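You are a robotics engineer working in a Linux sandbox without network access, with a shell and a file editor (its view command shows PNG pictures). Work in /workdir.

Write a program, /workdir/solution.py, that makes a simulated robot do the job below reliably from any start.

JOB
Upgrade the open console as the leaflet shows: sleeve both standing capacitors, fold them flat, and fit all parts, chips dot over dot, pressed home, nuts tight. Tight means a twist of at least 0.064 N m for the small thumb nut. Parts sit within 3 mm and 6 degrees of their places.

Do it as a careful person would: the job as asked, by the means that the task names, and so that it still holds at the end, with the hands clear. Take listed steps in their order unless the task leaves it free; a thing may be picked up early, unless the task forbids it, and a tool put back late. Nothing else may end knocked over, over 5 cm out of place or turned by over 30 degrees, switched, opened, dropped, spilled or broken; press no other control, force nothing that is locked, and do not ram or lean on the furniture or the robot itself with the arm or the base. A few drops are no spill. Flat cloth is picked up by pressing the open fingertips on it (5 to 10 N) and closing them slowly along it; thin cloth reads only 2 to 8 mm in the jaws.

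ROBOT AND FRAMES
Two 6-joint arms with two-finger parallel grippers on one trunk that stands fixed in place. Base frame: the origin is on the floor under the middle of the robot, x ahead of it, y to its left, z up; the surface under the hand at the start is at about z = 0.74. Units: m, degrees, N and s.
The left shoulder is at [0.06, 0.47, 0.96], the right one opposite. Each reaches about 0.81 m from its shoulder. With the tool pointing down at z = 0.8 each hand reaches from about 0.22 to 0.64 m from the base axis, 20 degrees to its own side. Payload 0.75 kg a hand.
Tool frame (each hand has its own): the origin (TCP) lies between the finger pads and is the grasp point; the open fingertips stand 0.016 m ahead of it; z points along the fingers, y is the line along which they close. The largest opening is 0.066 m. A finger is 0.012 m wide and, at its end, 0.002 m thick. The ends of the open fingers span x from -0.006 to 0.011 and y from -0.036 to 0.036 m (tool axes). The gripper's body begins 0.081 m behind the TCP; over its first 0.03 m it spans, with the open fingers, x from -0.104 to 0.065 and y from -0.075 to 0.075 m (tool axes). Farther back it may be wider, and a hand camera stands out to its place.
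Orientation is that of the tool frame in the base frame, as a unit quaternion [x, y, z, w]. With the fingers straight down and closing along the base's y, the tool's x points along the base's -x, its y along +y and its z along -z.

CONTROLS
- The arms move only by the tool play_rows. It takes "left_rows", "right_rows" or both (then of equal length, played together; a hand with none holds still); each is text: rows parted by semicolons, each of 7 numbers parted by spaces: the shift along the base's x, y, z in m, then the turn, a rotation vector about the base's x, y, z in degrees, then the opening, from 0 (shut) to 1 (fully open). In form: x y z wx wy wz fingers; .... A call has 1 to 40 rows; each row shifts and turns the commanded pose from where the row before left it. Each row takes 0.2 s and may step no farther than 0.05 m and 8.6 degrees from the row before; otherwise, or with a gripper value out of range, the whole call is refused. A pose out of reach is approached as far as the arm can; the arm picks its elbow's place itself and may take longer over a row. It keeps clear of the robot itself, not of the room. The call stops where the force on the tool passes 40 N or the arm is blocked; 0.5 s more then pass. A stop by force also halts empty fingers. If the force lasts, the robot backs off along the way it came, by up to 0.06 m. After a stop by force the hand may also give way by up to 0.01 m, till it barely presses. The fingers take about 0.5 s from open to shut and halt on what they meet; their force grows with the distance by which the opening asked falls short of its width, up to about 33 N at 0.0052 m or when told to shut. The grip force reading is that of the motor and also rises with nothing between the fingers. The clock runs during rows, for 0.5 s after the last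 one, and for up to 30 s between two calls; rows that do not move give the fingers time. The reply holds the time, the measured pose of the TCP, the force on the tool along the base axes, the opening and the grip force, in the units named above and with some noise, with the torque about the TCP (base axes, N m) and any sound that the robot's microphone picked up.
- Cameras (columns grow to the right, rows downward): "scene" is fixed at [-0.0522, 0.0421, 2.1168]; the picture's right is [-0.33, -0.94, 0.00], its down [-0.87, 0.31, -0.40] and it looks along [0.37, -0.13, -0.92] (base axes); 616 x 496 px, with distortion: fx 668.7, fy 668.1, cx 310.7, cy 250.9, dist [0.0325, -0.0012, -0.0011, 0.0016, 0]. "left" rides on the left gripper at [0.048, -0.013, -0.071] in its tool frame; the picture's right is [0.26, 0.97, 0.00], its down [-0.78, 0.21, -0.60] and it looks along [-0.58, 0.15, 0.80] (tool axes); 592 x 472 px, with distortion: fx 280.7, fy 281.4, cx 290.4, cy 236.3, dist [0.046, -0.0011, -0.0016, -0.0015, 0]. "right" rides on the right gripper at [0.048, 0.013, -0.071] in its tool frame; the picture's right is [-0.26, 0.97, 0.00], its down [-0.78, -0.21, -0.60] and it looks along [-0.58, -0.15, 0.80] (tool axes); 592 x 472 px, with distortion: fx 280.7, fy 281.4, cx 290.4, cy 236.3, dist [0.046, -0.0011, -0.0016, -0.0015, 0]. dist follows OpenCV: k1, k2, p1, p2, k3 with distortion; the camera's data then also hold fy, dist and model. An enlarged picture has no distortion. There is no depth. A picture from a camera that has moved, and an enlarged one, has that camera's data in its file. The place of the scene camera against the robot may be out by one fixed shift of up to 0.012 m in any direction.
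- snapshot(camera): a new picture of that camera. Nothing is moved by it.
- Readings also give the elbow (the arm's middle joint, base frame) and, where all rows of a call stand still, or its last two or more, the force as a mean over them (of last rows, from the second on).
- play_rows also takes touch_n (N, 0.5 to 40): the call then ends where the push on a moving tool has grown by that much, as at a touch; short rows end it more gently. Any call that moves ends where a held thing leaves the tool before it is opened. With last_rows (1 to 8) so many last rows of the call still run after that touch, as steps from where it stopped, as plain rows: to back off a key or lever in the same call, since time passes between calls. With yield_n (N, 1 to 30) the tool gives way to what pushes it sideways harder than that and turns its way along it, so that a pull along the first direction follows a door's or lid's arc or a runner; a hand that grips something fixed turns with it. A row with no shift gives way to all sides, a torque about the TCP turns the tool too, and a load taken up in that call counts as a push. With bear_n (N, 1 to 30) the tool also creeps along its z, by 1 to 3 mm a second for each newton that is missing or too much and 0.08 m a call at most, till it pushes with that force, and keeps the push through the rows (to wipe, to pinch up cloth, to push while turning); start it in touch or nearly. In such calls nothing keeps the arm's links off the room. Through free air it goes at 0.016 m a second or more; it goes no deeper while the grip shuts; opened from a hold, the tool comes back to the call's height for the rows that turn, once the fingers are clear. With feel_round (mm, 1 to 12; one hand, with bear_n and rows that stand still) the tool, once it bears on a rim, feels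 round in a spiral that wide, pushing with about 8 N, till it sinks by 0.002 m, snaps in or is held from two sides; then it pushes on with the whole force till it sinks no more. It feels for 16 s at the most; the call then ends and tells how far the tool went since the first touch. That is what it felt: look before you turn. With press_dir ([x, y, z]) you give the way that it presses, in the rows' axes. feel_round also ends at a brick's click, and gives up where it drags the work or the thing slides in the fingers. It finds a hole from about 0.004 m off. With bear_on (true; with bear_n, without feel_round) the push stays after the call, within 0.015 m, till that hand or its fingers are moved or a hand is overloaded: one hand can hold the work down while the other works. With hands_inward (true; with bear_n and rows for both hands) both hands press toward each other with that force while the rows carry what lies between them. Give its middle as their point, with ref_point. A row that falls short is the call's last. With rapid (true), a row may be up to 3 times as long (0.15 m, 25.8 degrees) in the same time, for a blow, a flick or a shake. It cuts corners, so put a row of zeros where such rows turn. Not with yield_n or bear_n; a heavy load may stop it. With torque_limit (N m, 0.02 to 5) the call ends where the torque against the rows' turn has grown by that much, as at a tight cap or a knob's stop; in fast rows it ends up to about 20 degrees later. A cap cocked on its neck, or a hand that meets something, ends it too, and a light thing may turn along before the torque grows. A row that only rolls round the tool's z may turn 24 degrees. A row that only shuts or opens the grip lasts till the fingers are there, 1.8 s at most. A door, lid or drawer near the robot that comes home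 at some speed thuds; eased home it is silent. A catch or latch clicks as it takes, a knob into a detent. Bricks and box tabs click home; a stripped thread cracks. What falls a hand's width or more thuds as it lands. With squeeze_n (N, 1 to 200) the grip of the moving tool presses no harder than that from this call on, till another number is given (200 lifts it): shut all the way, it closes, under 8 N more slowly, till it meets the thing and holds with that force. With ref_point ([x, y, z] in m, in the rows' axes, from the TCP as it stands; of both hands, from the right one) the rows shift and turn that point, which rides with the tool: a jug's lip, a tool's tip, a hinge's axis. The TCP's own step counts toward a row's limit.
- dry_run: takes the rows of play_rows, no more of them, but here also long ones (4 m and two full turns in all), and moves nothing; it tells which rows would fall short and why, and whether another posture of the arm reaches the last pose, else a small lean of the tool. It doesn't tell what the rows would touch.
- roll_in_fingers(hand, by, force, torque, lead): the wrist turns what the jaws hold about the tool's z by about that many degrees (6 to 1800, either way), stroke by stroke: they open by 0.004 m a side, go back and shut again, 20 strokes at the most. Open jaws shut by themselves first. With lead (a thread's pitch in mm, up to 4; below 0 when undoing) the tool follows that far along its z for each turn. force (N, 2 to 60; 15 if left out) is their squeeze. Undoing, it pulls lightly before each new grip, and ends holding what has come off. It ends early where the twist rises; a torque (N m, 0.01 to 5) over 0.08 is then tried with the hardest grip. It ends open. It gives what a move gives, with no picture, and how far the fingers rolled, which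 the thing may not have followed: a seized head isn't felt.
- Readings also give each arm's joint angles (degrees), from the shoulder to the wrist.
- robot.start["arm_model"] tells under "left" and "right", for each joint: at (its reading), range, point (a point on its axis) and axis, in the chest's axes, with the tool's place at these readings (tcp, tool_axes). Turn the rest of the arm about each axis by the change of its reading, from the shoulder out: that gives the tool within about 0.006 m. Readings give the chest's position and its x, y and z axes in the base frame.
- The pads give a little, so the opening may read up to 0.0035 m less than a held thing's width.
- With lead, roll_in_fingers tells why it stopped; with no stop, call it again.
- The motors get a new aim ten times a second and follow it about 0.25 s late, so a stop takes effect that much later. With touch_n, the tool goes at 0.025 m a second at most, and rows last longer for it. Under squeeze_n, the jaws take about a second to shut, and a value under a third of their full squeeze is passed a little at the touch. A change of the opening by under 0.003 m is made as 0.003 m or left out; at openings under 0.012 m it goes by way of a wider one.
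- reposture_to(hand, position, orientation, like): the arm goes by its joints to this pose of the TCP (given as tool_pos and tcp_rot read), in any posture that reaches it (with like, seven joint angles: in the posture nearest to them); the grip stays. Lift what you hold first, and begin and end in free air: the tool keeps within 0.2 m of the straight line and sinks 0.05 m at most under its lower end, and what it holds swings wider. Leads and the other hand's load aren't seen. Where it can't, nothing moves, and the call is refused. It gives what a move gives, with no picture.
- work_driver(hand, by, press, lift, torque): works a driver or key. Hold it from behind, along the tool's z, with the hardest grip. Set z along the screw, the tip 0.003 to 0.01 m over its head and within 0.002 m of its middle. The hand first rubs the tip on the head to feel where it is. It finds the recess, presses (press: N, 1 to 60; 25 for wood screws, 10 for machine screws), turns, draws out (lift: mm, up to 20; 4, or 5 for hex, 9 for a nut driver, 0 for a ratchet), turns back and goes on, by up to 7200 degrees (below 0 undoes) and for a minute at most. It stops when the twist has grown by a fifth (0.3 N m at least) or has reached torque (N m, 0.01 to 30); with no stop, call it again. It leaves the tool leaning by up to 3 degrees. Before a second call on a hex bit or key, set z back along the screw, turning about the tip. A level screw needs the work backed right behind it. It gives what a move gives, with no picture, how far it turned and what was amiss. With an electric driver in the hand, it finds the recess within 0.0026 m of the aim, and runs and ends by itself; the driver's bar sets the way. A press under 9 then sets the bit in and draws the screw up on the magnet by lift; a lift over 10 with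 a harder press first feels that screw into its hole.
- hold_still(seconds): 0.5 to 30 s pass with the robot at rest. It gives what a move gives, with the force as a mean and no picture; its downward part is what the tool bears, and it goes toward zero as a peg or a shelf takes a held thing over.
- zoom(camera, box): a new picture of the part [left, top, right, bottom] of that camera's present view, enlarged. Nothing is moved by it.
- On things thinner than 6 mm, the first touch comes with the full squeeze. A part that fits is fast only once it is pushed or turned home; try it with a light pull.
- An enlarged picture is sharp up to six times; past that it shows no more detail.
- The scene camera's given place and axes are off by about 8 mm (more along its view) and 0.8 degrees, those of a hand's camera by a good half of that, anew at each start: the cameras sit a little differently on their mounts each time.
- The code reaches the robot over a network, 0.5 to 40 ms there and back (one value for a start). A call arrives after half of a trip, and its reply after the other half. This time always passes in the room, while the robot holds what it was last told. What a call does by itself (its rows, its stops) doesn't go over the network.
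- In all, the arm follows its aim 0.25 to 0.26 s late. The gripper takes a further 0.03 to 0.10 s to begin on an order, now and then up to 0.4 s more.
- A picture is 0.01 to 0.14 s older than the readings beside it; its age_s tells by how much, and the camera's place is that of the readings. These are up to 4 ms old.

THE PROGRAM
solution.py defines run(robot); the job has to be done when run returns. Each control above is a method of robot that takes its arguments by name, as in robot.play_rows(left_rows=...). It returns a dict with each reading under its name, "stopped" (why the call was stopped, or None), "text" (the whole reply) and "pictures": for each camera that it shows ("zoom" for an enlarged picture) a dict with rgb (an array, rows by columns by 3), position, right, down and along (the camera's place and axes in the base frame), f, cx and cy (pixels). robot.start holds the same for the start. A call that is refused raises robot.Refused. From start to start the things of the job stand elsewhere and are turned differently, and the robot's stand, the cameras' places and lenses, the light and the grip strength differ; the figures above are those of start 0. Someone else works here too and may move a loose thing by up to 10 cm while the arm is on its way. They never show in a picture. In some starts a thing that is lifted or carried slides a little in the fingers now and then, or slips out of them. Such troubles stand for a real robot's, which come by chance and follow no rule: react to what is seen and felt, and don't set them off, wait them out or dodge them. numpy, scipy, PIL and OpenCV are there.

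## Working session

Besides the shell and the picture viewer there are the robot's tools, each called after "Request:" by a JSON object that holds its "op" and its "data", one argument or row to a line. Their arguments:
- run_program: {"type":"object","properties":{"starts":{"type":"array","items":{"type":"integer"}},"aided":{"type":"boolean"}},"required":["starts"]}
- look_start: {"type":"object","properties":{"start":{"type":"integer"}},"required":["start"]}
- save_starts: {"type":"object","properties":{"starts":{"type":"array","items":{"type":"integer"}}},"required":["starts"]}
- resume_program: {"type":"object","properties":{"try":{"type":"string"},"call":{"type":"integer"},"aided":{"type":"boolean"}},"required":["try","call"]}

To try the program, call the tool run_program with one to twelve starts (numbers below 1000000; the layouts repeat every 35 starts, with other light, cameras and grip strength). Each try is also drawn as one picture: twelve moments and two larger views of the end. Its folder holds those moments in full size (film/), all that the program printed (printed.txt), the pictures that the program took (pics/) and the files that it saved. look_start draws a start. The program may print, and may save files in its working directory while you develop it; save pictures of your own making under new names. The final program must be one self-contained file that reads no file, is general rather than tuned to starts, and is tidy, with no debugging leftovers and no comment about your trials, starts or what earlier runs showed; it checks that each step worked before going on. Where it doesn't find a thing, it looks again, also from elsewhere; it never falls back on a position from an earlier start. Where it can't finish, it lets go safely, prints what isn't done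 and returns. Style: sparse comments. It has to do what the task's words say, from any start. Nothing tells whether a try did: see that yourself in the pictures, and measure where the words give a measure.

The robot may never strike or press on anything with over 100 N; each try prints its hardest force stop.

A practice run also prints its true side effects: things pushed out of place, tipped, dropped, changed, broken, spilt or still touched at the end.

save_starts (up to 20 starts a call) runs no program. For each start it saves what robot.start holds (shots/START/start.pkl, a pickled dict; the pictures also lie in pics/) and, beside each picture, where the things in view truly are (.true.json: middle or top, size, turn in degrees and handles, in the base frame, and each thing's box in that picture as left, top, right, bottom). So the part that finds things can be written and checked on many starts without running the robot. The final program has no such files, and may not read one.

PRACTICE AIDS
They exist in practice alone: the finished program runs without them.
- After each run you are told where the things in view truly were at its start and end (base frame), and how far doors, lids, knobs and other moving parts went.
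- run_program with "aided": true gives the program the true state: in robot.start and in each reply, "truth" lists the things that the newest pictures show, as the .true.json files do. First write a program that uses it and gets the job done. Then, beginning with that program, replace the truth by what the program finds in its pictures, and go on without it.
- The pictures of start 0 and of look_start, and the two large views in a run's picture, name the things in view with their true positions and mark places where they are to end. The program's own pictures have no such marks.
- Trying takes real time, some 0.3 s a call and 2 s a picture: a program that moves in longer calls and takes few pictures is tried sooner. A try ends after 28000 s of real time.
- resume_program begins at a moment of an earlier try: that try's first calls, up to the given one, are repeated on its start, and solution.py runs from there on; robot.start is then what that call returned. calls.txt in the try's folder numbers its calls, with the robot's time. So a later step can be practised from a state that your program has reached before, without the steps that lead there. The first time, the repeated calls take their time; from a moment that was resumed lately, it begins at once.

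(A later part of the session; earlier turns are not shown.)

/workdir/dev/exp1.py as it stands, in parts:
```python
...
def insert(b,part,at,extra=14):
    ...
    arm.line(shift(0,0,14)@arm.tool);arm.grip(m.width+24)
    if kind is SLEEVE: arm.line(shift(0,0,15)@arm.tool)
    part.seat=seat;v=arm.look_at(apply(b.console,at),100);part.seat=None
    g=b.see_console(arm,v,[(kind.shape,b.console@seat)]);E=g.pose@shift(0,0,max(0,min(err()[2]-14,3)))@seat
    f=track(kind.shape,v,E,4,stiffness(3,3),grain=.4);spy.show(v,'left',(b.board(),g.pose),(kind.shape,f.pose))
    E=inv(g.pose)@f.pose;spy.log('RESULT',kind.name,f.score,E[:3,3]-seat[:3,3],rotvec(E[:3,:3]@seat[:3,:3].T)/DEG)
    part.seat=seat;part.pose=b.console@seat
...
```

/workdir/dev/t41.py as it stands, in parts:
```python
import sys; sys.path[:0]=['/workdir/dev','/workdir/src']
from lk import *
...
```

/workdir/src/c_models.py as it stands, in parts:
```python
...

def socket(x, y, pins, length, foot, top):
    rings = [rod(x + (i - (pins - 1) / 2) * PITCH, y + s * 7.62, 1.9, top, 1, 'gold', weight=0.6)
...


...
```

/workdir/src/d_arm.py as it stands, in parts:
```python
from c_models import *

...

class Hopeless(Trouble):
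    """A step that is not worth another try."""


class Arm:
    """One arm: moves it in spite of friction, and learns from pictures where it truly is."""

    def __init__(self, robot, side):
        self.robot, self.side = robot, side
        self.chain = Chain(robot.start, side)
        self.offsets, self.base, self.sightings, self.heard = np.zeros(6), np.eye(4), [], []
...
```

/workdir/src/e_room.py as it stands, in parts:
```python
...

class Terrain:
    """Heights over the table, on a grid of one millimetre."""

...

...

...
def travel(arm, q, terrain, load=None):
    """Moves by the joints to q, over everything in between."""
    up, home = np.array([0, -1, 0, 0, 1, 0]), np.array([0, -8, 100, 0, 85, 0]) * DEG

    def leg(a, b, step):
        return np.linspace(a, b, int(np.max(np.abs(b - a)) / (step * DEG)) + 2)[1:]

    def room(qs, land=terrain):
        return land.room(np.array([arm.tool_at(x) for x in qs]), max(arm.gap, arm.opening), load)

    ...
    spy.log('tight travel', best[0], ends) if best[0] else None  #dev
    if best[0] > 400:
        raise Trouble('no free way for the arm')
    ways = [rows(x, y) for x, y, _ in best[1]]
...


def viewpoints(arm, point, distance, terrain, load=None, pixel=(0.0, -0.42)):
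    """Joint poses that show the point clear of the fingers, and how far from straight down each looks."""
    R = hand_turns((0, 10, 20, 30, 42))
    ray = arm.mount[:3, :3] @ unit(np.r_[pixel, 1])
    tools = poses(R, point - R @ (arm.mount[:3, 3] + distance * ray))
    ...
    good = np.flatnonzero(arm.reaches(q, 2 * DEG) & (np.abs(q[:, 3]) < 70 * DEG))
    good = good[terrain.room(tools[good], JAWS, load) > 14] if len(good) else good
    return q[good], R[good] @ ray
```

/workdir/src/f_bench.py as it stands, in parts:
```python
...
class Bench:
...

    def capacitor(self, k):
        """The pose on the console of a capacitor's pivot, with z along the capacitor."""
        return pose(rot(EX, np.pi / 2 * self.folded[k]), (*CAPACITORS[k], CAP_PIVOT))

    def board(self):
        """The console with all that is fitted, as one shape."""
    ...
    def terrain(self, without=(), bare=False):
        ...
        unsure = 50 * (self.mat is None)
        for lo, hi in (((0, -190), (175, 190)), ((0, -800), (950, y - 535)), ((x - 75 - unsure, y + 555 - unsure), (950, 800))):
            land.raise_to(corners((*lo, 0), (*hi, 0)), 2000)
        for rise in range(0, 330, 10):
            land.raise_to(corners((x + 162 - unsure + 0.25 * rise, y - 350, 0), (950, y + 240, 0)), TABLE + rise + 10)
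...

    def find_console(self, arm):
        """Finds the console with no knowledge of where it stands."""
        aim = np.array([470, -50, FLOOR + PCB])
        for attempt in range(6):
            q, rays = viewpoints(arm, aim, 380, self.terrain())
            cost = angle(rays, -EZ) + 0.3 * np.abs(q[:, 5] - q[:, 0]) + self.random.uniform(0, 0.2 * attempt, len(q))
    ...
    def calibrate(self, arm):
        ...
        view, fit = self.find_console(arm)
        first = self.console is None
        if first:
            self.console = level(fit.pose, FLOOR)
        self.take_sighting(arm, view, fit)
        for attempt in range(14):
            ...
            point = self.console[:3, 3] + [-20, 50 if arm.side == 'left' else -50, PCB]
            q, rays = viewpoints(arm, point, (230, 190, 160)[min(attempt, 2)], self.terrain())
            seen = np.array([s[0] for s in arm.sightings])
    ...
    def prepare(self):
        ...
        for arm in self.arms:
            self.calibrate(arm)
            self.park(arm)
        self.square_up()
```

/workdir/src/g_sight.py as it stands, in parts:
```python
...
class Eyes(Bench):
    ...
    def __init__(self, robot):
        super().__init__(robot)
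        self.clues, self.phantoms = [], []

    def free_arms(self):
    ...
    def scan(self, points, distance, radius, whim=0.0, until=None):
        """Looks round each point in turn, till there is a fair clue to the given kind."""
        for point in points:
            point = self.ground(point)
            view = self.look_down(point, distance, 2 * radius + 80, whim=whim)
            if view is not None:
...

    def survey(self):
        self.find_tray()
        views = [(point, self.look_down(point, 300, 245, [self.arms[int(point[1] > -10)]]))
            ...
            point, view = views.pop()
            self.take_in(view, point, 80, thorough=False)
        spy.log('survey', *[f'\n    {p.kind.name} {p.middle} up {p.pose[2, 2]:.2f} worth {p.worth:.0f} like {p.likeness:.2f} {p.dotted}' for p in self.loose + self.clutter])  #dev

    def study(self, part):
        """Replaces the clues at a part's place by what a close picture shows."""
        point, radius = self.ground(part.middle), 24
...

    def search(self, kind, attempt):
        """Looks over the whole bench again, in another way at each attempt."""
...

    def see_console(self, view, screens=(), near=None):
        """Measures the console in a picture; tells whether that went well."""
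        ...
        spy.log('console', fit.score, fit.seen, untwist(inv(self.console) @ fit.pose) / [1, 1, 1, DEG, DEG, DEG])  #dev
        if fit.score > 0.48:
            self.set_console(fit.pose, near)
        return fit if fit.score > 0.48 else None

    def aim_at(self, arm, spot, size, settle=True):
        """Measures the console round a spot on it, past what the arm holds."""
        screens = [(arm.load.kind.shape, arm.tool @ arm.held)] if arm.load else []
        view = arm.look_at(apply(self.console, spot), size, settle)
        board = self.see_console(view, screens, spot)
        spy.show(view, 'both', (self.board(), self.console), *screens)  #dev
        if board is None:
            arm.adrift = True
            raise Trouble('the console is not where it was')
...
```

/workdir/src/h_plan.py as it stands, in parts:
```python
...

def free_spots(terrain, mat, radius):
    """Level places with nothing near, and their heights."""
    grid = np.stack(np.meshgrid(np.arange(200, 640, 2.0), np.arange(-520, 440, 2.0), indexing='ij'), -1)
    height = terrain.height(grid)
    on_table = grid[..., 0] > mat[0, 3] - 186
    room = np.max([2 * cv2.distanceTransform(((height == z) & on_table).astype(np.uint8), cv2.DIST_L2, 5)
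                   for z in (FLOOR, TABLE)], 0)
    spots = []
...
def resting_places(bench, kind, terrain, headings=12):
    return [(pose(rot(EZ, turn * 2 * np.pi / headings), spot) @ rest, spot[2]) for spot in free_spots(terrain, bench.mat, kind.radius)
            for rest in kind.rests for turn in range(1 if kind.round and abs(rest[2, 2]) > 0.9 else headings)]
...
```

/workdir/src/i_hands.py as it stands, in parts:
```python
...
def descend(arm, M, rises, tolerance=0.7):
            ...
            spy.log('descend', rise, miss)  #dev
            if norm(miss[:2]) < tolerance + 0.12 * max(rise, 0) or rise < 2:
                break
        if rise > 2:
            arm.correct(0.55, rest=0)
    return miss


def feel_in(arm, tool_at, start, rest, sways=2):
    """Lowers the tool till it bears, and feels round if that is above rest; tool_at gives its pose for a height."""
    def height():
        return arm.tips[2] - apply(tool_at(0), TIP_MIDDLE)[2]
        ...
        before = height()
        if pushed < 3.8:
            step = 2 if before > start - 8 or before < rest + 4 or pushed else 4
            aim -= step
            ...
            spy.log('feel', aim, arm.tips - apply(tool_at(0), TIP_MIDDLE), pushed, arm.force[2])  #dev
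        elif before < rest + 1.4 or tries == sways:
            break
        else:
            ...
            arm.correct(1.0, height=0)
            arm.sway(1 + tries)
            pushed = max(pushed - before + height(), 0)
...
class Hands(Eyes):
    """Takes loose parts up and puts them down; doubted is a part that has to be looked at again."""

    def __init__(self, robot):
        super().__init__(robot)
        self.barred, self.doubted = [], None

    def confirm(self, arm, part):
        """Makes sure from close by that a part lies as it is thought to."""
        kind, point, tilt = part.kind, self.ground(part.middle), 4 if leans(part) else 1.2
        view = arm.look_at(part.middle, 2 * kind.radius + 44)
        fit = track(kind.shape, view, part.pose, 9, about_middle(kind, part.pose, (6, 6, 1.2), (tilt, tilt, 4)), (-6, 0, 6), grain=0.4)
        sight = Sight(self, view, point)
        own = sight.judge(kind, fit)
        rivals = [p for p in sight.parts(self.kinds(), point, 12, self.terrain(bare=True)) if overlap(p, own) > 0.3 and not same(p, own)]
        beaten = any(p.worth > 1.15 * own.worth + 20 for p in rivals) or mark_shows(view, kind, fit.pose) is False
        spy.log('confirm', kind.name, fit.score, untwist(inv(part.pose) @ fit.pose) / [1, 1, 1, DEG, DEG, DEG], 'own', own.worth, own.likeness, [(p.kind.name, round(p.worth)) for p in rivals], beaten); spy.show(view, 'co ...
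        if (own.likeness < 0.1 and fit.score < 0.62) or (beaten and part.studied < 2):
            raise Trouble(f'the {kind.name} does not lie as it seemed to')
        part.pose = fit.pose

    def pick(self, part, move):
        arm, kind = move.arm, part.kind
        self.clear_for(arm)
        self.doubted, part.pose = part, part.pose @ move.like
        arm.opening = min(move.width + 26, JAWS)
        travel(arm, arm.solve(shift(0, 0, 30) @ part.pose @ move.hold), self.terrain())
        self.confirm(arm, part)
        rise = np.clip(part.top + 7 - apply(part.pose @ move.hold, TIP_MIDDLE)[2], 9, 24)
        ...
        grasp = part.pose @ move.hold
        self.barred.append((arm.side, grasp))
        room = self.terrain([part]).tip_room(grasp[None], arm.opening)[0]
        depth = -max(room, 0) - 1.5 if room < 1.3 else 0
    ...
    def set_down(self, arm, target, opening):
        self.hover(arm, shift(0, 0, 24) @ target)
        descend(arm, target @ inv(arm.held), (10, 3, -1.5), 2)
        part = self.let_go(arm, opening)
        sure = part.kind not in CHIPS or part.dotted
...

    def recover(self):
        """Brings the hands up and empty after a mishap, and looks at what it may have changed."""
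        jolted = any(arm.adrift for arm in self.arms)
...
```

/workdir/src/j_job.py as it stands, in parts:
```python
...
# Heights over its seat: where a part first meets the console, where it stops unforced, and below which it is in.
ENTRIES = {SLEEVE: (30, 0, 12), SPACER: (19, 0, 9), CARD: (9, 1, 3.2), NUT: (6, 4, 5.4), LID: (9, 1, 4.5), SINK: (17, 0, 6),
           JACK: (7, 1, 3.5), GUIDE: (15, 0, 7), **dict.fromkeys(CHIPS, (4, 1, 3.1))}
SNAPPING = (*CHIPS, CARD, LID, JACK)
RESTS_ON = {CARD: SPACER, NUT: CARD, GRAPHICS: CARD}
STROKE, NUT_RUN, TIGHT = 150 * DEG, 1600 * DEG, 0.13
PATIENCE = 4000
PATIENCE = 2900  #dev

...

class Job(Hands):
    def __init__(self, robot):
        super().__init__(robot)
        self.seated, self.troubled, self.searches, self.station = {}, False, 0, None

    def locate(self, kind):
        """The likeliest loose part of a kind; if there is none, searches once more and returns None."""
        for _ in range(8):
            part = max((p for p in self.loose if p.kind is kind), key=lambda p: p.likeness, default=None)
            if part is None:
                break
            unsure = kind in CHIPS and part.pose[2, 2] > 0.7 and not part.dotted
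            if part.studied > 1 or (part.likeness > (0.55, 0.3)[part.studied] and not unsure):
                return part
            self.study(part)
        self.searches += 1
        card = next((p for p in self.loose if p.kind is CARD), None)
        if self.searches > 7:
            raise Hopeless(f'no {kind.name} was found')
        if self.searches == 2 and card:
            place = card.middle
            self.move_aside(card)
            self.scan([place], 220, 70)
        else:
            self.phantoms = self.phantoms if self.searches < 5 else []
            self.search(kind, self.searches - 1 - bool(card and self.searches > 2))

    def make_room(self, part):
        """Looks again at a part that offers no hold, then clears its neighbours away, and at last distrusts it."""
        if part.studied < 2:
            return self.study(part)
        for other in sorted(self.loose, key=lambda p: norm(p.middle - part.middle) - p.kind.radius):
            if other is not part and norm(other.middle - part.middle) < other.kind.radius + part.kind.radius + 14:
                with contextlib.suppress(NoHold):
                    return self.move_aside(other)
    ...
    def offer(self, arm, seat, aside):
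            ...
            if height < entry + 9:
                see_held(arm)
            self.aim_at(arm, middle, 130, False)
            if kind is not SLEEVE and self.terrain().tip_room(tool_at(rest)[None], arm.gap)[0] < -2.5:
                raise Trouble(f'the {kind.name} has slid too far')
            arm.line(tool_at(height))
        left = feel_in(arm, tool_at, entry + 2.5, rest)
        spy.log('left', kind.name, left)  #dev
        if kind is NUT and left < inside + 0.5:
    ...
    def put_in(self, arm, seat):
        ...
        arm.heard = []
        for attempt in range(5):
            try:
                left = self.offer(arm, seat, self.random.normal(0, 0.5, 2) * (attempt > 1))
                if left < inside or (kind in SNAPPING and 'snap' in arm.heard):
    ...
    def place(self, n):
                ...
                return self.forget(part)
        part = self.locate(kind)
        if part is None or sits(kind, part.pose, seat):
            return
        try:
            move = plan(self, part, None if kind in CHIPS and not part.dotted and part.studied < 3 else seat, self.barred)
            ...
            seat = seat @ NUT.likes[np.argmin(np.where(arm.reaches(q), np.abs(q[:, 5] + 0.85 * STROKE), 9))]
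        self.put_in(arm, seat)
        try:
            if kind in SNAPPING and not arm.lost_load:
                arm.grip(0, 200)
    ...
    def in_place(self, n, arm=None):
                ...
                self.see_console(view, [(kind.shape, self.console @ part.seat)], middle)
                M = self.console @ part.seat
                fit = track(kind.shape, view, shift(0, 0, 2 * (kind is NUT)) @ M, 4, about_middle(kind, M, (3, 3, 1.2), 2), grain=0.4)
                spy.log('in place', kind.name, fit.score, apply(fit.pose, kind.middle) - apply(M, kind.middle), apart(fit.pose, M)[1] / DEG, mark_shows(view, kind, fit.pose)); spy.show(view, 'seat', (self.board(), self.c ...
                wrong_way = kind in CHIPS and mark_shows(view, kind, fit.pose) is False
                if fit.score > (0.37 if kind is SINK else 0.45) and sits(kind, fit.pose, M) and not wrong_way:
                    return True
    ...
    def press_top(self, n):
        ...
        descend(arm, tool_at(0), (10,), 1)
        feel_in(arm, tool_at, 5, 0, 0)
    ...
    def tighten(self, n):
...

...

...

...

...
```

```bash
cd /workdir; python3 - <<'EOF'
import re,glob,numpy as np
rows=[]
for f in sorted(glob.glob('runs/01[23]_*/log.txt')):
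    for l in open(f):
        m=re.match(r'\[(\d+) \d+s\] descend (\S+) \[(.*)\]',l)
        if m and float(m[2])>2: rows.append((float(m[3].split()[2]),f[5:-8],int(m[1]),float(m[2]),m[3]))
rows.sort(reverse=True);print(len(rows),np.percentile([r[0] for r in rows],[0,1,50,99]))
for r in rows[:14]: print(r)
EOF
cat /tmp/t31_0.txt | tail -30; ps aux | grep t31 | head -3
```

```text
1803 [-6.34   -4.6098 -0.28    3.8996]
(24.09, '013_start15', 497, 3.0, ' 2.09 -5.24 24.09')
(24.06, '013_start15', 498, 3.0, ' 2.12 -5.31 24.06')
(23.28, '013_start15', 496, 3.0, ' 1.05 -4.32 23.28')
(16.58, '013_start15', 495, 10.0, ' 0.74 -4.1  16.58')
(15.1, '013_start15', 494, 10.0, ' 1.81 -4.83 15.1 ')
(13.8, '013_start15', 493, 10.0, ' 2.7  -5.12 13.8 ')
(6.89, '012_start13', 1532, 2.5, ' 1.73 -0.34  6.89')
(6.87, '012_start13', 1533, 2.5, ' 1.75 -0.38  6.87')
(6.86, '012_start13', 1534, 2.5, ' 2.03 -0.54  6.86')
(5.09, '013_start15', 1560, 3.0, '1.23 0.98 5.09')
(4.99, '013_start15', 1561, 3.0, '1.35 1.07 4.99')
(4.68, '013_start3', 901, 3.0, '0.41 0.46 4.68')
(4.49, '013_start1', 976, 3.0, '0.42 0.07 4.49')
(4.42, '013_start15', 1559, 3.0, '0.88 0.69 4.42')
agent    10881  0.0  0.0   4320  2640 ?        S    00:15   0:00 grep t31
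```

```bash
cd /workdir; cat > /tmp/e1.py <<'EOF'
import sys; sys.path.insert(0,'/workdir/dev'); from ed import *
import os; os.chdir('/workdir')
# ---- d_arm
sub('d_arm','''class Hopeless(Trouble):
    """A step that is not worth another try."""
''','''class Hopeless(Trouble):
    """A step that is not worth another try."""


def retry(step, *args):
    for _ in range(2):
        with contextlib.suppress(Trouble):
            return step(*args)
    return step(*args)
''')
# ---- e_room
sub('e_room','''class Terrain:
    """Heights over''','''# Heights that mark where the hand may never be, and where it may pass but not stop.
WALL, BERTH = 2000, 1900


class NoWay(Trouble):
    """The arm has no free way to a pose."""


class Terrain:
    """Heights over''')
sub('e_room','''    def room(qs, land=terrain):
''','''    terrain = Terrain(np.where(terrain.fine == BERTH, TABLE, terrain.fine))

    def room(qs, land=terrain):
''')
sub('e_room','''    up, home = np.array([0, -1, 0, 0, 1, 0]), np.array([0, -8, 100, 0, 85, 0]) * DEG
''','''    up, home = np.array([0, -1, 0, 0, 1, 0]), np.array([0, -8, 100, 0, 85, 0]) * DEG
    terrain = Terrain(np.where(terrain.fine == BERTH, TABLE, terrain.fine))
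''')
sub('e_room','''    terrain = Terrain(np.where(terrain.fine == BERTH, TABLE, terrain.fine))

    def room(qs, land=terrain):
''','''    def room(qs, land=terrain):
''')
sub('e_room','''    if best[0] > 400:
        raise Trouble('no free way for the arm')''','''    if best[0] > 400 and ends[0] > -300:
        raise NoWay('no free way for the arm')''')
sub('e_room','def viewpoints(arm, point, distance, terrain, load=None, pixel=(0.0, -0.42)):\n    """Joint poses that show the point clear of the fingers, and how far from straight down each looks."""',
 'def viewpoints(arm, point, distance, terrain):\n    """Joint poses that show the point clear of the fingers, and the way that each looks."""')
sub('e_room','unit(np.r_[pixel, 1])','unit(np.array([0, -0.42, 1]))')
sub('e_room','terrain.room(tools[good], JAWS, load) > 14','terrain.room(tools[good], JAWS) > 14')
# ---- f_bench
sub('f_bench','''        for lo, hi in (((0, -190), (175, 190)), ((0, -800), (950, y - 535)), ((x - 75 - unsure, y + 555 - unsure), (950, 800))):
            land.raise_to(corners((*lo, 0), (*hi, 0)), 2000)
''','''        land.raise_to(corners((0, -190, 0), (175, 190, 0)), BERTH)
        for lo, hi in (((0, -135), (140, 135)), ((0, -800), (950, y - 535)), ((x - 75 - unsure, y + 555 - unsure), (950, 800))):
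            land.raise_to(corners((*lo, 0), (*hi, 0)), WALL)
''')
sub('f_bench','''    def find_console(self, arm):
''','''    def vantages(self, arm, point, distance):
        for farther in (0, 40, 90, -60):
            q, rays = viewpoints(arm, point, distance + farther, self.terrain())
            if len(q):
                return q, rays
        raise Trouble('no place to look from')

    def find_console(self, arm):
''')
sub('f_bench','q, rays = viewpoints(arm, aim, 380, self.terrain())','q, rays = self.vantages(arm, aim, 380)')
sub('f_bench','q, rays = viewpoints(arm, point, (230, 190, 160)[min(attempt, 2)], self.terrain())','q, rays = self.vantages(arm, point, (230, 190, 160)[min(attempt, 2)])')
sub('f_bench','''        first = self.console is None
        if first:
            self.console = level(fit.pose, FLOOR)
''','''        if arm is self.arms[0]:
            self.console = level(fit.pose, FLOOR)
        arm.sightings = []
''')
sub('f_bench','''            self.calibrate(arm)
            self.park(arm)
''','''            retry(self.calibrate, arm)
            retry(self.park, arm)
''')
# ---- g_sight
sub('g_sight','''        self.clues, self.phantoms = [], []
''','''        self.clues, self.phantoms, self.rounds, self.pending = [], [], 0, [[]]
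''')
sub('g_sight','''        self.clear_for(arm)
        arm.opening = JAWS
        travel(arm, q, land)
        return arm.look_at(point, size)
''','''        with contextlib.suppress(NoWay):
            self.clear_for(arm)
            arm.opening = JAWS
            travel(arm, q, land)
            return arm.look_at(point, size)
''')
sub('g_sight','''        """Looks round each point in turn, till there is a fair clue to the given kind."""
        for point in points:
            point = self.ground(point)
''','''        """Takes point after point off the list and looks round it, till there is a fair clue to the given kind."""
        while points:
            point = self.ground(points.pop(0))
''')
sub('g_sight','''    def survey(self):
''','''    def strips(self):
        """Points on the dark mat before and behind the tray."""
        return self.grid((-168,), np.arange(-210, 211, 70)) + self.grid((168,), np.arange(210, -211, -70))

    def survey(self):
''')
sub('g_sight','''            self.take_in(view, point, 80, thorough=False)
''','''            self.take_in(view, point, 80, thorough=False)
        if sum(part.likeness > 0.3 for part in self.loose) < len(STEPS):
            spy.log('strips', [(p.kind.name, round(p.likeness, 2)) for p in self.loose if p.likeness <= 0.3], len(self.loose))  #dev
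            self.scan(self.strips(), 180, 42)
''')
cut('g_sight','    def search(self, kind, attempt):','    def see_console(','''    def search(self, kind):
        """Goes on looking over the whole bench, in another way at each round."""
        if not self.pending[0]:
            board = [apply(self.console, [x, y, 0]) for x, y in ((-85, -42), (0, -42), (85, -42), (85, 42), (0, 42), (-85, 42))]
            ways = [(self.grid((-150, -30, 90, 170), np.arange(-420, 421, 120)), 250, 70), (board, 200, 52),
                    (self.strips(), 180, 42), (self.grid((-140, 0, 140), np.arange(520, -521, -130)), 300, 80)]
            self.pending = *ways[self.rounds % len(ways)], 0.1 + 0.05 * self.rounds
            self.rounds += 1
        spy.log('search', kind.name, self.rounds, len(self.pending[0]))  #dev
        self.scan(*self.pending, kind)

''')
sub('g_sight','''        if fit.score > 0.48:
            self.set_console(fit.pose, near)
        return fit if fit.score > 0.48 else None

    def aim_at(self, arm, spot, size, settle=True):
        """Measures the console round a spot on it, past what the arm holds."""
        screens = [(arm.load.kind.shape, arm.tool @ arm.held)] if arm.load else []
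        view = arm.look_at(apply(self.console, spot), size, settle)
        board = self.see_console(view, screens, spot)
        spy.show(view, 'both', (self.board(), self.console), *screens)  #dev
        if board is None:
''','''        moved = np.inf if near is None else norm(apply(fit.pose, near) - apply(self.console, near))
        seen = fit.score > (0.38 if moved < 1.5 else 0.48)
        if seen:
            self.set_console(fit.pose, near)
        return seen

    def glimpse(self, arm, spot, size, settle=True):
        """Measures the console round a spot on it, past what the arm holds."""
        screens = [(arm.load.kind.shape, arm.tool @ arm.held)] if arm.load else []
        view = arm.look_at(apply(self.console, spot), size, settle)
        seen = self.see_console(view, screens, spot)
        spy.show(view, 'both', (self.board(), self.console), *screens)  #dev
        return seen

    def aim_at(self, arm, spot, size, settle=True):
        if not self.glimpse(arm, spot, size, settle):
''')
EOF
cat dev/ed.py; python3 /tmp/e1.py; sed -n '/def travel/,/def viewpoints/p' src/e_room.py | head -24
```

```text
def sub(f,a,b,n=1):
    f=f if '/' in f else '/workdir/src/'+f
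    s=open(f).read();assert s.count(a)>=1,(f,'missing',a);assert n==0 or s.count(a)==n,(f,s.count(a),a);open(f,'w').write(s.replace(a,b))
def cut(f,a,b,new=''):
    """replace from the start of a up to (not including) b"""
    f=f if '/' in f else '/workdir/src/'+f
    s=open(f).read();assert s.count(a)==1,(f,s.count(a),a);i=s.index(a);j=len(s) if b is None else s.index(b,i+len(a));open(f,'w').write(s[:i]+new+s[j:])
def travel(arm, q, terrain, load=None):
    """Moves by the joints to q, over everything in between."""
    up, home = np.array([0, -1, 0, 0, 1, 0]), np.array([0, -8, 100, 0, 85, 0]) * DEG

    def leg(a, b, step):
        return np.linspace(a, b, int(np.max(np.abs(b - a)) / (step * DEG)) + 2)[1:]

    def room(qs, land=terrain):
        return land.room(np.array([arm.tool_at(x) for x in qs]), max(arm.gap, arm.opening), load)

    def rows(a, b):
        tools = [arm.chain.tool(x) for x in [a, *leg(a, b, 3)]]
        steps = np.array([apart(A, B) for A, B in zip(tools, tools[1:])]) / [46, 8 * DEG]
        return np.linspace(a, b, int(steps.max() * len(steps)) + 2)[1:]

    if not arm.reaches(q, -3.5 * DEG):
        raise Trouble('out of reach')
    if arm.adrift and -10 < room([arm.q])[0] <= 22:
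        arm.rise(34)
    if arm.adrift and room([arm.q])[0] > 22:
        arm.repose(arm.q)
    ends = room([arm.goal, q])
    short = effort(q, arm.goal) < 12 * DEG
    needs = min(ends[0] - 2, 10), min(ends.min() - 2, 12) if short else 24, min(ends[1] - 2, 10)Traceback (most recent call last):
  File "/tmp/e1.py", line 4, in <module>
    sub('d_arm','''class Hopeless(Trouble):
    ~~~^^^^^^^^^^^^^^^^^^^^^^^^^^^^^^^^^^^^
        """A step that is not worth another try."""
        ^^^^^^^^^^^^^^^^^^^^^^^^^^^^^^^^^^^^^^^^^^^
    ...<8 lines>...
        return step(*args)
        ^^^^^^^^^^^^^^^^^^
    ''')
    ^^^^
  File "/workdir/dev/ed.py", line 3, in sub
    s=open(f).read();assert s.count(a)>=1,(f,'missing',a);assert n==0 or s.count(a)==n,(f,s.count(a),a);open(f,'w').write(s.replace(a,b))
      ~~~~^^^
FileNotFoundError: [Errno 2] No such file or directory: '/workdir/src/d_arm'
```

```bash
cd /workdir; sed -i "s#f=f if '/' in f else '/workdir/src/'+f#f=f if '/' in f else '/workdir/src/'+f+'.py'*(not f.endswith('.py'))#" dev/ed.py; python3 /tmp/e1.py; sed -n '/def travel/,/def viewpoints/p' src/e_room.py | head -12; grep -n "see_console" src/*.py; cat /tmp/t31_0.txt | tail -30
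```

```text
def travel(arm, q, terrain, load=None):
    """Moves by the joints to q, over everything in between."""
    up, home = np.array([0, -1, 0, 0, 1, 0]), np.array([0, -8, 100, 0, 85, 0]) * DEG
    terrain = Terrain(np.where(terrain.fine == BERTH, TABLE, terrain.fine))

    def leg(a, b, step):
        return np.linspace(a, b, int(np.max(np.abs(b - a)) / (step * DEG)) + 2)[1:]

    def room(qs, land=terrain):
        return land.room(np.array([arm.tool_at(x) for x in qs]), max(arm.gap, arm.opening), load)

    def rows(a, b):
src/g_sight.py:159:    def see_console(self, view, screens=(), near=None):
src/g_sight.py:177:        seen = self.see_console(view, screens, spot)
src/g_sight.py:194:                    return self.see_console(view)
src/j_job.py:166:                self.see_console(view, [(kind.shape, self.console @ part.seat)], middle)
src/j_job.py:239:                    self.see_console(view, near=foot)
src/j_job.py:283:        self.see_console(view, near=middle)
src/j_job.py:327:        if self.see_console(arm.look_at(apply(self.console, spot), 130)) is None:
```

```bash
cd /workdir; cat > /tmp/e2.py <<'EOF'
import sys; sys.path.insert(0,'/workdir/dev'); from ed import *
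# ---- i_hands
sub('i_hands','''        if rise > 2:
            arm.correct(0.55, rest=0)
''','''        if rise > 2:
            if miss[2] > 6:
                raise Trouble('something is in the way')
            arm.correct(0.55, rest=0)
''')
sub('i_hands','''            if norm(miss[:2]) < tolerance + 0.12 * max(rise, 0) or rise < 2:
''','''            if norm(miss[:2]) < tolerance + 0.12 * max(rise, 0) or rise < 2 or miss[2] > 6:
''')
cut('i_hands','def feel_in(','    def height():','''def feel_in(arm, tool_at, start, rest, guided=0.0, sways=2):
    """Lowers the tool till it bears, and feels round if that is above rest and guided; tool_at is its pose for a height."""
''')
sub('i_hands','''        if pushed < 3.8:
''','''        if pushed < (7 if rest + 4 < before < guided else 3.8):
''')
sub('i_hands','''        elif before < rest + 1.4 or tries == sways:
''','''        elif before < max(rest + 1.4, guided) or tries == sways:
''')
sub('i_hands','arm.sway(1 + tries)','arm.sway(1 + 1.3 * tries)')
cut('i_hands','    def confirm(self, arm, part):','    def pick(','''    def confirm(self, arm, part):
        """Makes sure from close by that a part lies as it is thought to."""
        kind, point, tilt = part.kind, self.ground(part.middle), 4 if leans(part) else 1.2
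        view = arm.look_at(part.middle, 2 * kind.radius + 44)
        sight, prior = Sight(self, view, point), about_middle(kind, part.pose, (6, 6, 1.2), (tilt, tilt, 4))
        fits = [track(kind.shape, view, part.pose, reach, prior, (-6, 0, 6), grain=0.4) for reach in (2.5, 9)]
        fit, own = max(((fit, sight.judge(kind, fit)) for fit in fits), key=lambda pair: pair[1].worth)
        wrong, about = mark_shows(view, kind, fit.pose) is False, fit.pose @ pose(rot(EZ, np.pi))
        if kind in CHIPS and wrong and own.likeness > 0.2 and mark_shows(view, kind, about):
            part.pose, part.dotted, self.doubted = about, True, None
            self.barred.pop()
            raise Trouble(f'the {kind.name} lies the other way round')
        rivals = [p for p in sight.parts(self.kinds(), point, 12, self.terrain(bare=True)) if overlap(p, own) > 0.3 and not same(p, own)]
        beaten = wrong or any(p.worth > 1.15 * own.worth + 20 for p in rivals)
        spy.log('confirm', kind.name, fit.score, untwist(inv(part.pose) @ fit.pose) / [1, 1, 1, DEG, DEG, DEG], 'own', own.worth, own.likeness, [(p.kind.name, round(p.worth)) for p in rivals], beaten); spy.show(view, 'confirm', (kind.shape, fit.pose))  #dev
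        if (own.likeness < 0.1 and fit.score < 0.62) or (beaten and part.studied < 2):
            raise Trouble(f'the {kind.name} does not lie as it seemed to')
        part.pose, part.dotted = fit.pose, part.dotted or own.dotted

''')
sub('i_hands','''        arm.opening = min(move.width + 26, JAWS)
''','''        self.barred.append((arm.side, part.pose @ move.hold))
        arm.opening = min(move.width + 26, JAWS)
''')
sub('i_hands','''        self.barred.append((arm.side, grasp))
''','')
sub('i_hands','''        descend(arm, target @ inv(arm.held), (10, 3, -1.5), 2)
''','''        self.bumps.append(apply(target, arm.load.kind.middle))
        descend(arm, target @ inv(arm.held), (10, 3, -1.5), 2)
        self.bumps.pop()
''')
sub('i_hands','''    """Takes loose parts up and puts them down; doubted is a part that has to be looked at again."""
''','''    """Takes loose parts up and puts them down.

    barred are the holds that were tried, bumps the spots that were not free, doubted a part to look at again.
    """
''')
sub('i_hands','self.barred, self.doubted = [], None','self.barred, self.bumps, self.doubted = [], [], None')
sub('i_hands','''    def recover(self):
''','''    def straddle(self, spot, opening):
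        """Lowers open fingers to either side of a spot on the console, across its length; returns the arm and its pose."""
        arm, M = self.hand_at(apply(self.console, spot), self.console[:3, 1], (0,), opening)
        arm.opening = opening
        travel(arm, arm.solve(shift(0, 0, 30) @ M), self.terrain())
        self.aim_at(arm, spot, 130)
        M = shift(apply(self.console, spot) - apply(M, TIP_MIDDLE)) @ M
        descend(arm, M, (12, 4, -1))
        return arm, M

    def recover(self):
''')
# ---- h_plan
sub('h_plan','''def free_spots(terrain, mat, radius):
''','''def free_spots(bench, terrain, radius):
''')
sub('h_plan','''    on_table = grid[..., 0] > mat[0, 3] - 186
    room = np.max([2 * cv2.distanceTransform(((height == z) & on_table).astype(np.uint8), cv2.DIST_L2, 5)
''','''    usable = grid[..., 0] > bench.mat[0, 3] - 186
    for bump in bench.bumps:
        usable &= norm(grid - bump[:2]) > 35
    room = np.max([2 * cv2.distanceTransform(((height == z) & usable).astype(np.uint8), cv2.DIST_L2, 5)
''')
sub('h_plan','free_spots(terrain, bench.mat, kind.radius)','free_spots(bench, terrain, kind.radius)',2)
# ---- j_job
sub('j_job','SLEEVE: (30, 0, 12)','SLEEVE: (30, 0, 19)')
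sub('j_job','''SNAPPING = (*CHIPS, CARD, LID, JACK)
''','''SNAPPING = (*CHIPS, CARD, LID, JACK)
CLEARLY_SEEN = {SINK: 0.37, LID: 0.5, JACK: 0.5, NUT: 0.45}
''')
sub('j_job','''        self.seated, self.troubled, self.searches, self.station = {}, False, 0, None
''','''        self.seated, self.bent, self.station = {}, set(), None
        self.troubled = self.card_moved = False
''')
cut('j_job','    def locate(self, kind):','    def make_room(','''    def locate(self, kind):
        """The likeliest loose part of a kind, searched for and looked at closely where need be."""
        for _ in range(60):
            part = max((p for p in self.loose if p.kind is kind), key=lambda p: p.likeness, default=None)
            if part is None:
                self.seek(kind)
                continue
            unsure = kind in CHIPS and part.pose[2, 2] > 0.7 and not part.dotted
            if part.studied > 1 or (part.likeness > (0.55, 0.3)[part.studied] and not unsure):
                return part
            self.study(part)
        raise Hopeless(f'no {kind.name} was made out')

    def seek(self, kind):
        """Looks for a missing part, first under the card."""
        card = next((p for p in self.loose if p.kind is CARD), None)
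        if card and not self.card_moved:
            self.card_moved, place = True, card.middle
            with contextlib.suppress(NoHold):
                self.move_aside(card)
            self.scan([place], 220, 70)
        elif self.pending[0] or self.rounds < 5:
            if self.rounds == 3 and not self.pending[0]:
                self.phantoms = []
            self.search(kind)
        else:
            raise Hopeless(f'no {kind.name} was found')

''')
sub('j_job','''        left = feel_in(arm, tool_at, entry + 2.5, rest)
''','''        left = feel_in(arm, tool_at, entry + 2.5, rest, inside * (kind is SLEEVE))
''')
sub('j_job','''        see_held(arm)
        self.aim_at(arm, middle, 130, False)
        off =''','''        see_held(arm)
        self.glimpse(arm, middle, 130, False)
        off =''')
sub('j_job','''        for attempt in range(5):
            try:
                left =''','''        for attempt in range(2 if kind is SLEEVE else 5):
            try:
                left =''')
sub('j_job','''        part = self.locate(kind)
        if part is None or sits(kind, part.pose, seat):
            return
''','''        if n in self.bent:
            self.stand_up(n)
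        part = self.locate(kind)
        if sits(kind, part.pose, seat):
            return
''')
sub('j_job','''        self.put_in(arm, seat)
        try:
''','''        if kind is SLEEVE:
            self.bent.add(n)
        self.put_in(arm, seat)
        try:
''')
sub('j_job','fit.score > (0.37 if kind is SINK else 0.45)','fit.score > CLEARLY_SEEN.get(kind, 0.6)')
sub('j_job','feel_in(arm, tool_at, 5, 0, 0)','feel_in(arm, tool_at, 5, 0, sways=0)')
cut('j_job','''        arm.opening = 26
        travel(arm, arm.solve(tool_at(28))''','    def fit(self, n):','''        arm.opening = 24
        travel(arm, arm.solve(tool_at(28)), self.terrain())
        self.aim_at(arm, foot, 110)
        descend(arm, tool_at(NUT_GRIP), (14, 7, 0))
        strikes = 0
        try:
            while not nut.fast:
                slowly = nut.turned > NUT_RUN
                arm.grip(0, 200 if slowly else 15, 4)
                spy.log('stroke', nut.turned / DEG, apply(inv(self.console) @ arm.tool, [0, 0, TIP]) - foot, arm.gap, 'drift', apply(self.console, foot) - apply(self.station, foot))  #dev
                if abs(arm.gap - 13) > 2.2 or nut.turned > 3 * NUT_RUN:
                    break
                back = (apply(self.station, foot) - apply(self.console, foot)) * [1, 1, 0]
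                q = arm.solve(shift(back / max(norm(back) / 3, 1)) @ tool_at(NUT_GRIP))
                # A stroke that is cut short may have met the end of the thread, so the next one is slow.
                turned, nut.turned = nut.turned + 2 * STROKE, max(nut.turned + STROKE, NUT_RUN + STROKE)
                for to in np.linspace(-STROKE, STROKE, 26)[1:] if slowly else [STROKE]:
                    arm.roll(q, to, rest=3 if slowly else 1)
                    strikes = tally_twist(arm, strikes) if slowly else 0
                    if strikes > 2:
                        nut.fast = True
                        break
                nut.turned = turned
                if not nut.fast:
                    arm.grip(24)
                    arm.roll(arm.solve(tool_at(NUT_GRIP)), -STROKE)
                    self.glimpse(arm, foot, 100)
                    if abs(apply(inv(self.console) @ arm.tool, [0, 0, TIP])[2] - foot[2] - NUT_GRIP + 0.3) < 2.5:
                        arm.correct(0.6, 0.5)
                        arm.line(tool_at(NUT_GRIP), learn=None)
                    else:
                        descend(arm, tool_at(NUT_GRIP), (7, 0))
        finally:
            arm.grip(24, rest=3)
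        arm.rise(26)
        if not nut.fast and self.in_place(n, arm):
            nut.turned = min(nut.turned, 2 * NUT_RUN)

''')
sub('j_job','STROKE, NUT_RUN, TIGHT = 150 * DEG, 1600 * DEG, 0.13','STROKE, NUT_RUN, NUT_GRIP, TIGHT = 150 * DEG, 1400 * DEG, 4.6, 0.13')
sub('j_job','''    def fit(self, n):
        if n not in self.seated:
''','''    def fit(self, n):
        if self.done(n):
            return True
        if n not in self.seated:
''')
sub('j_job','''    def fold(self, k):
''','''    def stand_up(self, k):
        """Centres a bare capacitor between the fingers, since a sleeve that did not go on may have bent it over."""
        arm, _ = self.straddle(np.r_[CAPACITORS[k], CAP_TOP - 6], 50)
        arm.grip(0, 5, 6)
        spy.log('stand up', arm.gap)  #dev
        arm.grip(30, rest=3)
        arm.rise(34)
        self.bent.remove(k)

    def fold(self, k):
''')
cut('j_job','''        arm, M = self.hand_at(apply(self.console, spot), self.console[:3, 1], (0,), 30)''','''        try:
            arm.grip(0, 200, 4)''','''        arm, M = self.straddle(spot, 30)
''')
sub('j_job','''                arm.line(shift(way) @ M, 4, learn=None)
''','''                arm.line(shift(way) @ M, 4, learn=None)
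                lag = np.clip((way + apply(M, TIP_MIDDLE) - arm.tips) @ unit(way), 0, 10)
                arm.line(shift(way + lag * unit(way)) @ M, 4, learn=None)
''')
sub('j_job','''        if self.see_console(arm.look_at(apply(self.console, spot), 130)) is None:
''','''        if not self.glimpse(arm, spot, 130):
''')
sub('j_job','''        self.barred, self.searches = [], 0
''','''        self.barred, self.rounds, self.pending = [], 0, [[]]
''')
sub('j_job','attempts=18','attempts=20')
sub('j_job','''        self.survey()
        self.persist(self.draw_console, attempts=8)''','''        retry(self.survey)
        self.persist(self.draw_console, attempts=6)''')
sub('j_job','PATIENCE = 4000\nPATIENCE = 2900  #dev','PATIENCE = 5000\nPATIENCE = 3400  #dev')
EOF
python3 /tmp/e2.py; python3 build.py dev; python3 dev/lint.py; cat /tmp/t31_0.txt | tail -30; grep -h "^\[.*twist\|^\[.*stroke" runs/01[23]_*/log.txt | awk '/stroke/{s=$4} /twist/{ if($5>0.15 && s!="") {print s, $4; s=""} }' | awk '{print $1+$2+150}' | sort -n | tr '\n' ' '
```

```text
dups ['PATIENCE']
undefined y in top
undefined x in top
undefined z in top
undefined at in top
undefined turn in top
undefined self in top
unused ['about_tips']
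unread attrs []
unknown self/arm attrs {'n', 'ORIGIN', 'SIZE', 'WAYS'}
longest line 160
1727.21 1810.97 1811.11 1811.21 1822.88 1823.35 1834.87 1834.95 1835.13 1847.29 1847.32 1858.93 1859.02 1859.05 1882.72 1894.81 1918.34 1918.72 1918.9 1918.99 1919.32 1919.37 1930.93 1955.33 1990.79 
```

```bash
cd /workdir; cat > /tmp/e3.py <<'EOF'
import sys; sys.path.insert(0,'/workdir/dev'); from ed import *
sub('j_job','''        if n in self.bent:
            self.stand_up(n)
''','''        if n in self.bent:
            self.bent.remove(n)
            self.stand_up(n)
''')
sub('j_job','''        arm.rise(34)
        self.bent.remove(k)
''','''        arm.rise(34)
''')
sub('j_job','''class Job(Hands):
''','''def sleeve_seat(k, degrees):
    """Where a sleeve sits on a capacitor that is folded so far."""
    return pivot(k, degrees) @ shift(0, 0, 2)


class Job(Hands):
''')
sub('c_models','''def socket(x, y, pins''','''def pivot(k, degrees):
    """The pose on the console of a capacitor's pivot, with z along the capacitor."""
    return pose(rot(EX, degrees * DEG), (*CAPACITORS[k], CAP_PIVOT))


def socket(x, y, pins''')
cut('f_bench','    def capacitor(self, k):','    def board(self):','''    def capacitor(self, k):
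        return pivot(k, 90 * self.folded[k])

''')
cut('j_job','''                M = self.console @ part.seat
                fit = track(kind.shape, view, shift(0, 0, 2 * (kind is NUT))''','''                spy.log('in place\'''','''                fits = [(track(kind.shape, view, M, 4, about_middle(kind, M, (3, 3, 1.2), 2), grain=0.4), M) for M in self.console @ seats]
                fit, M = max(fits, key=lambda pair: pair[0].score)
''')
sub('j_job','''        self.fitted.remove(part)
        try:
''','''        seats = np.array([sleeve_seat(n, a) for a in (0, 10, 20)] if kind is SLEEVE else [shift(0, 0, 2 * (kind is NUT)) @ part.seat])
        self.fitted.remove(part)
        try:
''')
sub('j_job','''        sleeve = self.seated[k]

        def pivot(degrees):
            return pose(rot(EX, degrees * DEG), (*CAPACITORS[k], CAP_PIVOT))

        def tool_at(degrees, clear):
            return pose(R, apply(self.console @ pivot(degrees), [0, 4.3 + clear, 18]) - R @ TIP_MIDDLE)

        middle = apply(pivot(45), [0, 5, 18])
''','''        def tool_at(degrees, clear):
            return pose(R, apply(self.console @ pivot(k, degrees), [0, 4.3 + clear, 18]) - R @ TIP_MIDDLE)

        sleeve, middle = self.seated[k], apply(pivot(k, 45), [0, 5, 18])
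''')
sub('j_job','True, pivot(90) @ shift(0, 0, 2)','True, sleeve_seat(k, 90)')
sub('j_job','self.console @ pivot(a) @ shift(0, 0, 2), 1.5','self.console @ sleeve_seat(k, a), 1.5')
sub('j_job','False, pivot(0) @ shift(0, 0, 2)','False, sleeve_seat(k, 0)')
sub('j_job','''aside, above = {SLEEVE: (4.5, 5), NUT: (2.2, 6.5)}''','''aside, above = {SLEEVE: (4.5, 5), NUT: (2.2, 6.5)}''')
EOF
python3 /tmp/e3.py; python3 build.py dev; python3 dev/lint.py; sed -n '/def in_place/,/def press_top/p' src/j_job.py; cat dev/t31.py; cat /tmp/t31_0.txt; ps aux | grep t31 | head -1
```

```text
dups ['PATIENCE']
undefined y in top
undefined x in top
undefined z in top
undefined at in top
undefined turn in top
undefined self in top
unused ['about_tips']
unread attrs []
unknown self/arm attrs {'SIZE', 'n', 'ORIGIN', 'WAYS'}
longest line 156
    def in_place(self, n, arm=None):
        """Tells whether the part of step n is in its seat; if not, it counts as loose again."""
        part = self.seated[n]
        kind, middle = part.kind, apply(part.seat, part.kind.middle)
        seats = np.array([sleeve_seat(n, a) for a in (0, 10, 20)] if kind is SLEEVE else [shift(0, 0, 2 * (kind is NUT)) @ part.seat])
        self.fitted.remove(part)
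        try:
            for attempt in range(3):
                point, size = apply(self.console, middle), kind.radius + 100
                view = arm.look_at(point, size) if arm and not attempt else self.look_down(point, 170, size, whim=0.25 * attempt)
                if view is None:
                    continue
                self.see_console(view, [(kind.shape, self.console @ part.seat)], middle)
                fits = [(track(kind.shape, view, M, 4, about_middle(kind, M, (3, 3, 1.2), 2), grain=0.4), M) for M in self.console @ seats]
                fit, M = max(fits, key=lambda pair: pair[0].score)
                spy.log('in place', kind.name, fit.score, apply(fit.pose, kind.middle) - apply(M, kind.middle), apart(fit.pose, M)[1] / DEG, mark_shows(view, kind, fit.pose)); spy.show(view, 'seat', (self.board(), self.console), (kind.shape, fit.pose))  #dev
                wrong_way = kind in CHIPS and mark_shows(view, kind, fit.pose) is False
                if fit.score > CLEARLY_SEEN.get(kind, 0.6) and sits(kind, fit.pose, M) and not wrong_way:
                    return True
        finally:
            self.fitted.append(part)
        self.fitted.remove(self.seated.pop(n))
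        self.recheck(Part(kind, self.console @ part.seat))
        return False

    def press_top(self, n):
"""survey regression on the 011 runs"""
from lk import *
from sv import survey
import g_paint,time
T=pickle.load(open('/workdir/tmp/trays.pkl','rb'));GT=pickle.load(open('/workdir/tmp/gt.pkl','rb'))
def bench_of(run):
    V,st,D=survey(run);b=offline(int(run.split('start')[1])%35);b.loose=[];b.console=st['console'];b.tray=T[run];b.mat=b.tray@(shift(-14,14,0) if run.endswith('86') else np.eye(4))
    pts=[apply(st['tray'],[x,side*y,0]) for side in(-1,1) for row,y in enumerate((75,225,375)) for x in(-140,0,140)[::1-2*(row%2)]]
    return b,V,pts
if __name__=='__main__':
  if len(sys.argv)>2: g_paint.EDGE_BONUS=float(sys.argv[2])
  for run in list(GT)[int(sys.argv[1])::2]:
    b,V,pts=bench_of(run);t=time.time();land=b.terrain(bare=True);fits=[]
    for v,p in zip(V,pts): fits+=Sight(b,v,p,False).parts(KINDS,p,82,land)
    got=share_out(fits,[k for k,_ in STEPS]);false=[f for f in fits if all(norm(g[1]-f.middle)>22 for g in GT[run])]
    print(run,len(fits),'fits',len(got),'got; false',sorted([round(float(f.likeness),2) for f in false])[::-1][:6],len(false),round(time.time()-t),'s')
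    for f in got:
        c=f.middle;g=min([g for g in GT[run] if g[0]==f.kind.name],key=lambda g:norm(g[1]-c),default=None);tilt=angle(f.pose[:3,2],EZ)/DEG
        rival=max([o for o in fits if o.kind is not f.kind and overlap(o,f)>.35],key=lambda o:o.worth,default=None)
        if g is None or norm(g[1]-c)>4 or (abs(tilt-g[2])>12 and f.kind not in(SLEEVE,GUIDE,SPACER)) or f.likeness<.55 or (rival and rival.worth>f.worth):
            print('    ',brief(f),f'e{getattr(f,"score",0):.2f} tilt {tilt:.0f}',(np.round(c-g[1]),g[2]) if g else None,brief(rival) if rival else '')
    for g in GT[run]:
        if not any(f.kind.name==g[0] and norm(f.middle-g[1])<10 for f in got): print('     MISSED',g[0],np.round(apply(inv(b.tray),g[1])),g[2],[brief(f) for f in sorted(fits,key=lambda f:-f.worth) if norm(f.middle-g[1])<15][:3])
```

```bash
cd /workdir; ls dev | tr '\n' ' '; cat dev/aid.py | head -60; grep -l "class Mock\|class Fake" dev/*.py
```

```text
__pycache__ aid.py ba.py board0.py cal1.py cal2.py coll.py crops.py det.sh dv.py ed.py exp1.py exp2.py exp3.py exp4.py fing.py fing2.py fr0.py fr1.py fr2.py fr3.py heard.py k0.py lg.sh lint.py lk.py look.py mos.py pm.sh pm0.py sag.py sfm.py show.py sm.py spy.py sv.py t1.py t10.py t11.py t12.py t13.py t14.py t15.py t16.py t17.py t18.py t19.py t2.py t20.py t21.py t22.py t23.py t24.py t25.py t26.py t27.py t3.py t30.py t31.py t32.py t33.py t34.py t35.py t36.py t37.py t38.py t39.py t4.py t40.py t41.py t42.py t5.py t6.py t7.py t8.py t9.py tr.py tray0.py import sys; sys.path[:0]=['/workdir/dev','/workdir/src']
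from h_plan import *
import json,pickle
NAMES={'shrink sleeve':SLEEVE,'boot chip':BOOT,'static memory chip':MEMORY,'nylon spacer':SPACER,'upgrade card':CARD,'small thumb nut':NUT,'graphics chip':GRAPHICS,'modulator lid':LID,'heat sink':SINK,'jack block':JACK,'cartridge guide':GUIDE}
def guesses(t):
    k=NAMES[t['name']];c=np.array(t['centre'])*1000;tl=t['tilt']*DEG
    Rs=[rot(EZ,t['yaw']*DEG)] if tl==0 else [rot(EZ,(t['yaw']+d)*DEG)@rot(ax,s*tl) for d in(0,90,180,270) for ax in(EX,EY) for s in(-1,1)]
    return [pose(R,c-R@k.middle) for R in Rs]
def offline(s,drag=(0,0)):
    class R: start=pickle.load(open(f'/workdir/shots/{s}/start.pkl','rb'))
    b=Eyes(R);T={}
    for c in('scene','left','right'):
        for t in json.load(open(f'/workdir/shots/{s}/pics/000_{c}.true.json'))['things']: T[t['name'],tuple(t['centre'])]=t
    for t in T.values():
        if t['name'] in NAMES:
            k=NAMES[t['name']];G=guesses(t)
            if k is JACK and t['tilt']: G=[M for M in G if (M[2,0]>.9 if t['tilt']==90 else M[2,0]<-.3)] or G
            elif t['tilt']==90 and k is not SLEEVE: G=[M for M in G if abs(M[2,1])>.9]
            b.loose.append(Part(k,G[0]));b.loose[-1].t=t
            if k is LID: b.tray=shift(*(np.array(t['centre'][:2])*1000-[65,295]),FLOOR)
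        elif 'console' in t['name']: b.console=pose(rot(EZ,t['yaw']*DEG),np.r_[np.array(t['centre'][:2])*1000+drag,FLOOR])
    b.surveyed=True;b.mat=b.tray
    return b
dev/t9.py
```

```bash
cd /workdir; cat dev/t9.py | head -80
```

```text
from dv import *
from d_arm import *
import time
class Fake(Arm):
    def __init__(s,run,ns):
        V={d['n']:d for d in views(run) if 'cam' in d};s.vs=[V[n] for n in ns];s.run=run;s.mount=s.vs[0]['mount']
    def grip(s,o): s.d=s.vs.pop(0);s.gap=s.d['gap']
    def look(s,settle=0): return view_of(s.run,s.d)
for r in (1,5,6,7,9):
    for ns in((5,8),(11,14)):
        t=time.time();Fake(f'007_start{r}',ns).find_mount()
print(time.time()-t)
```

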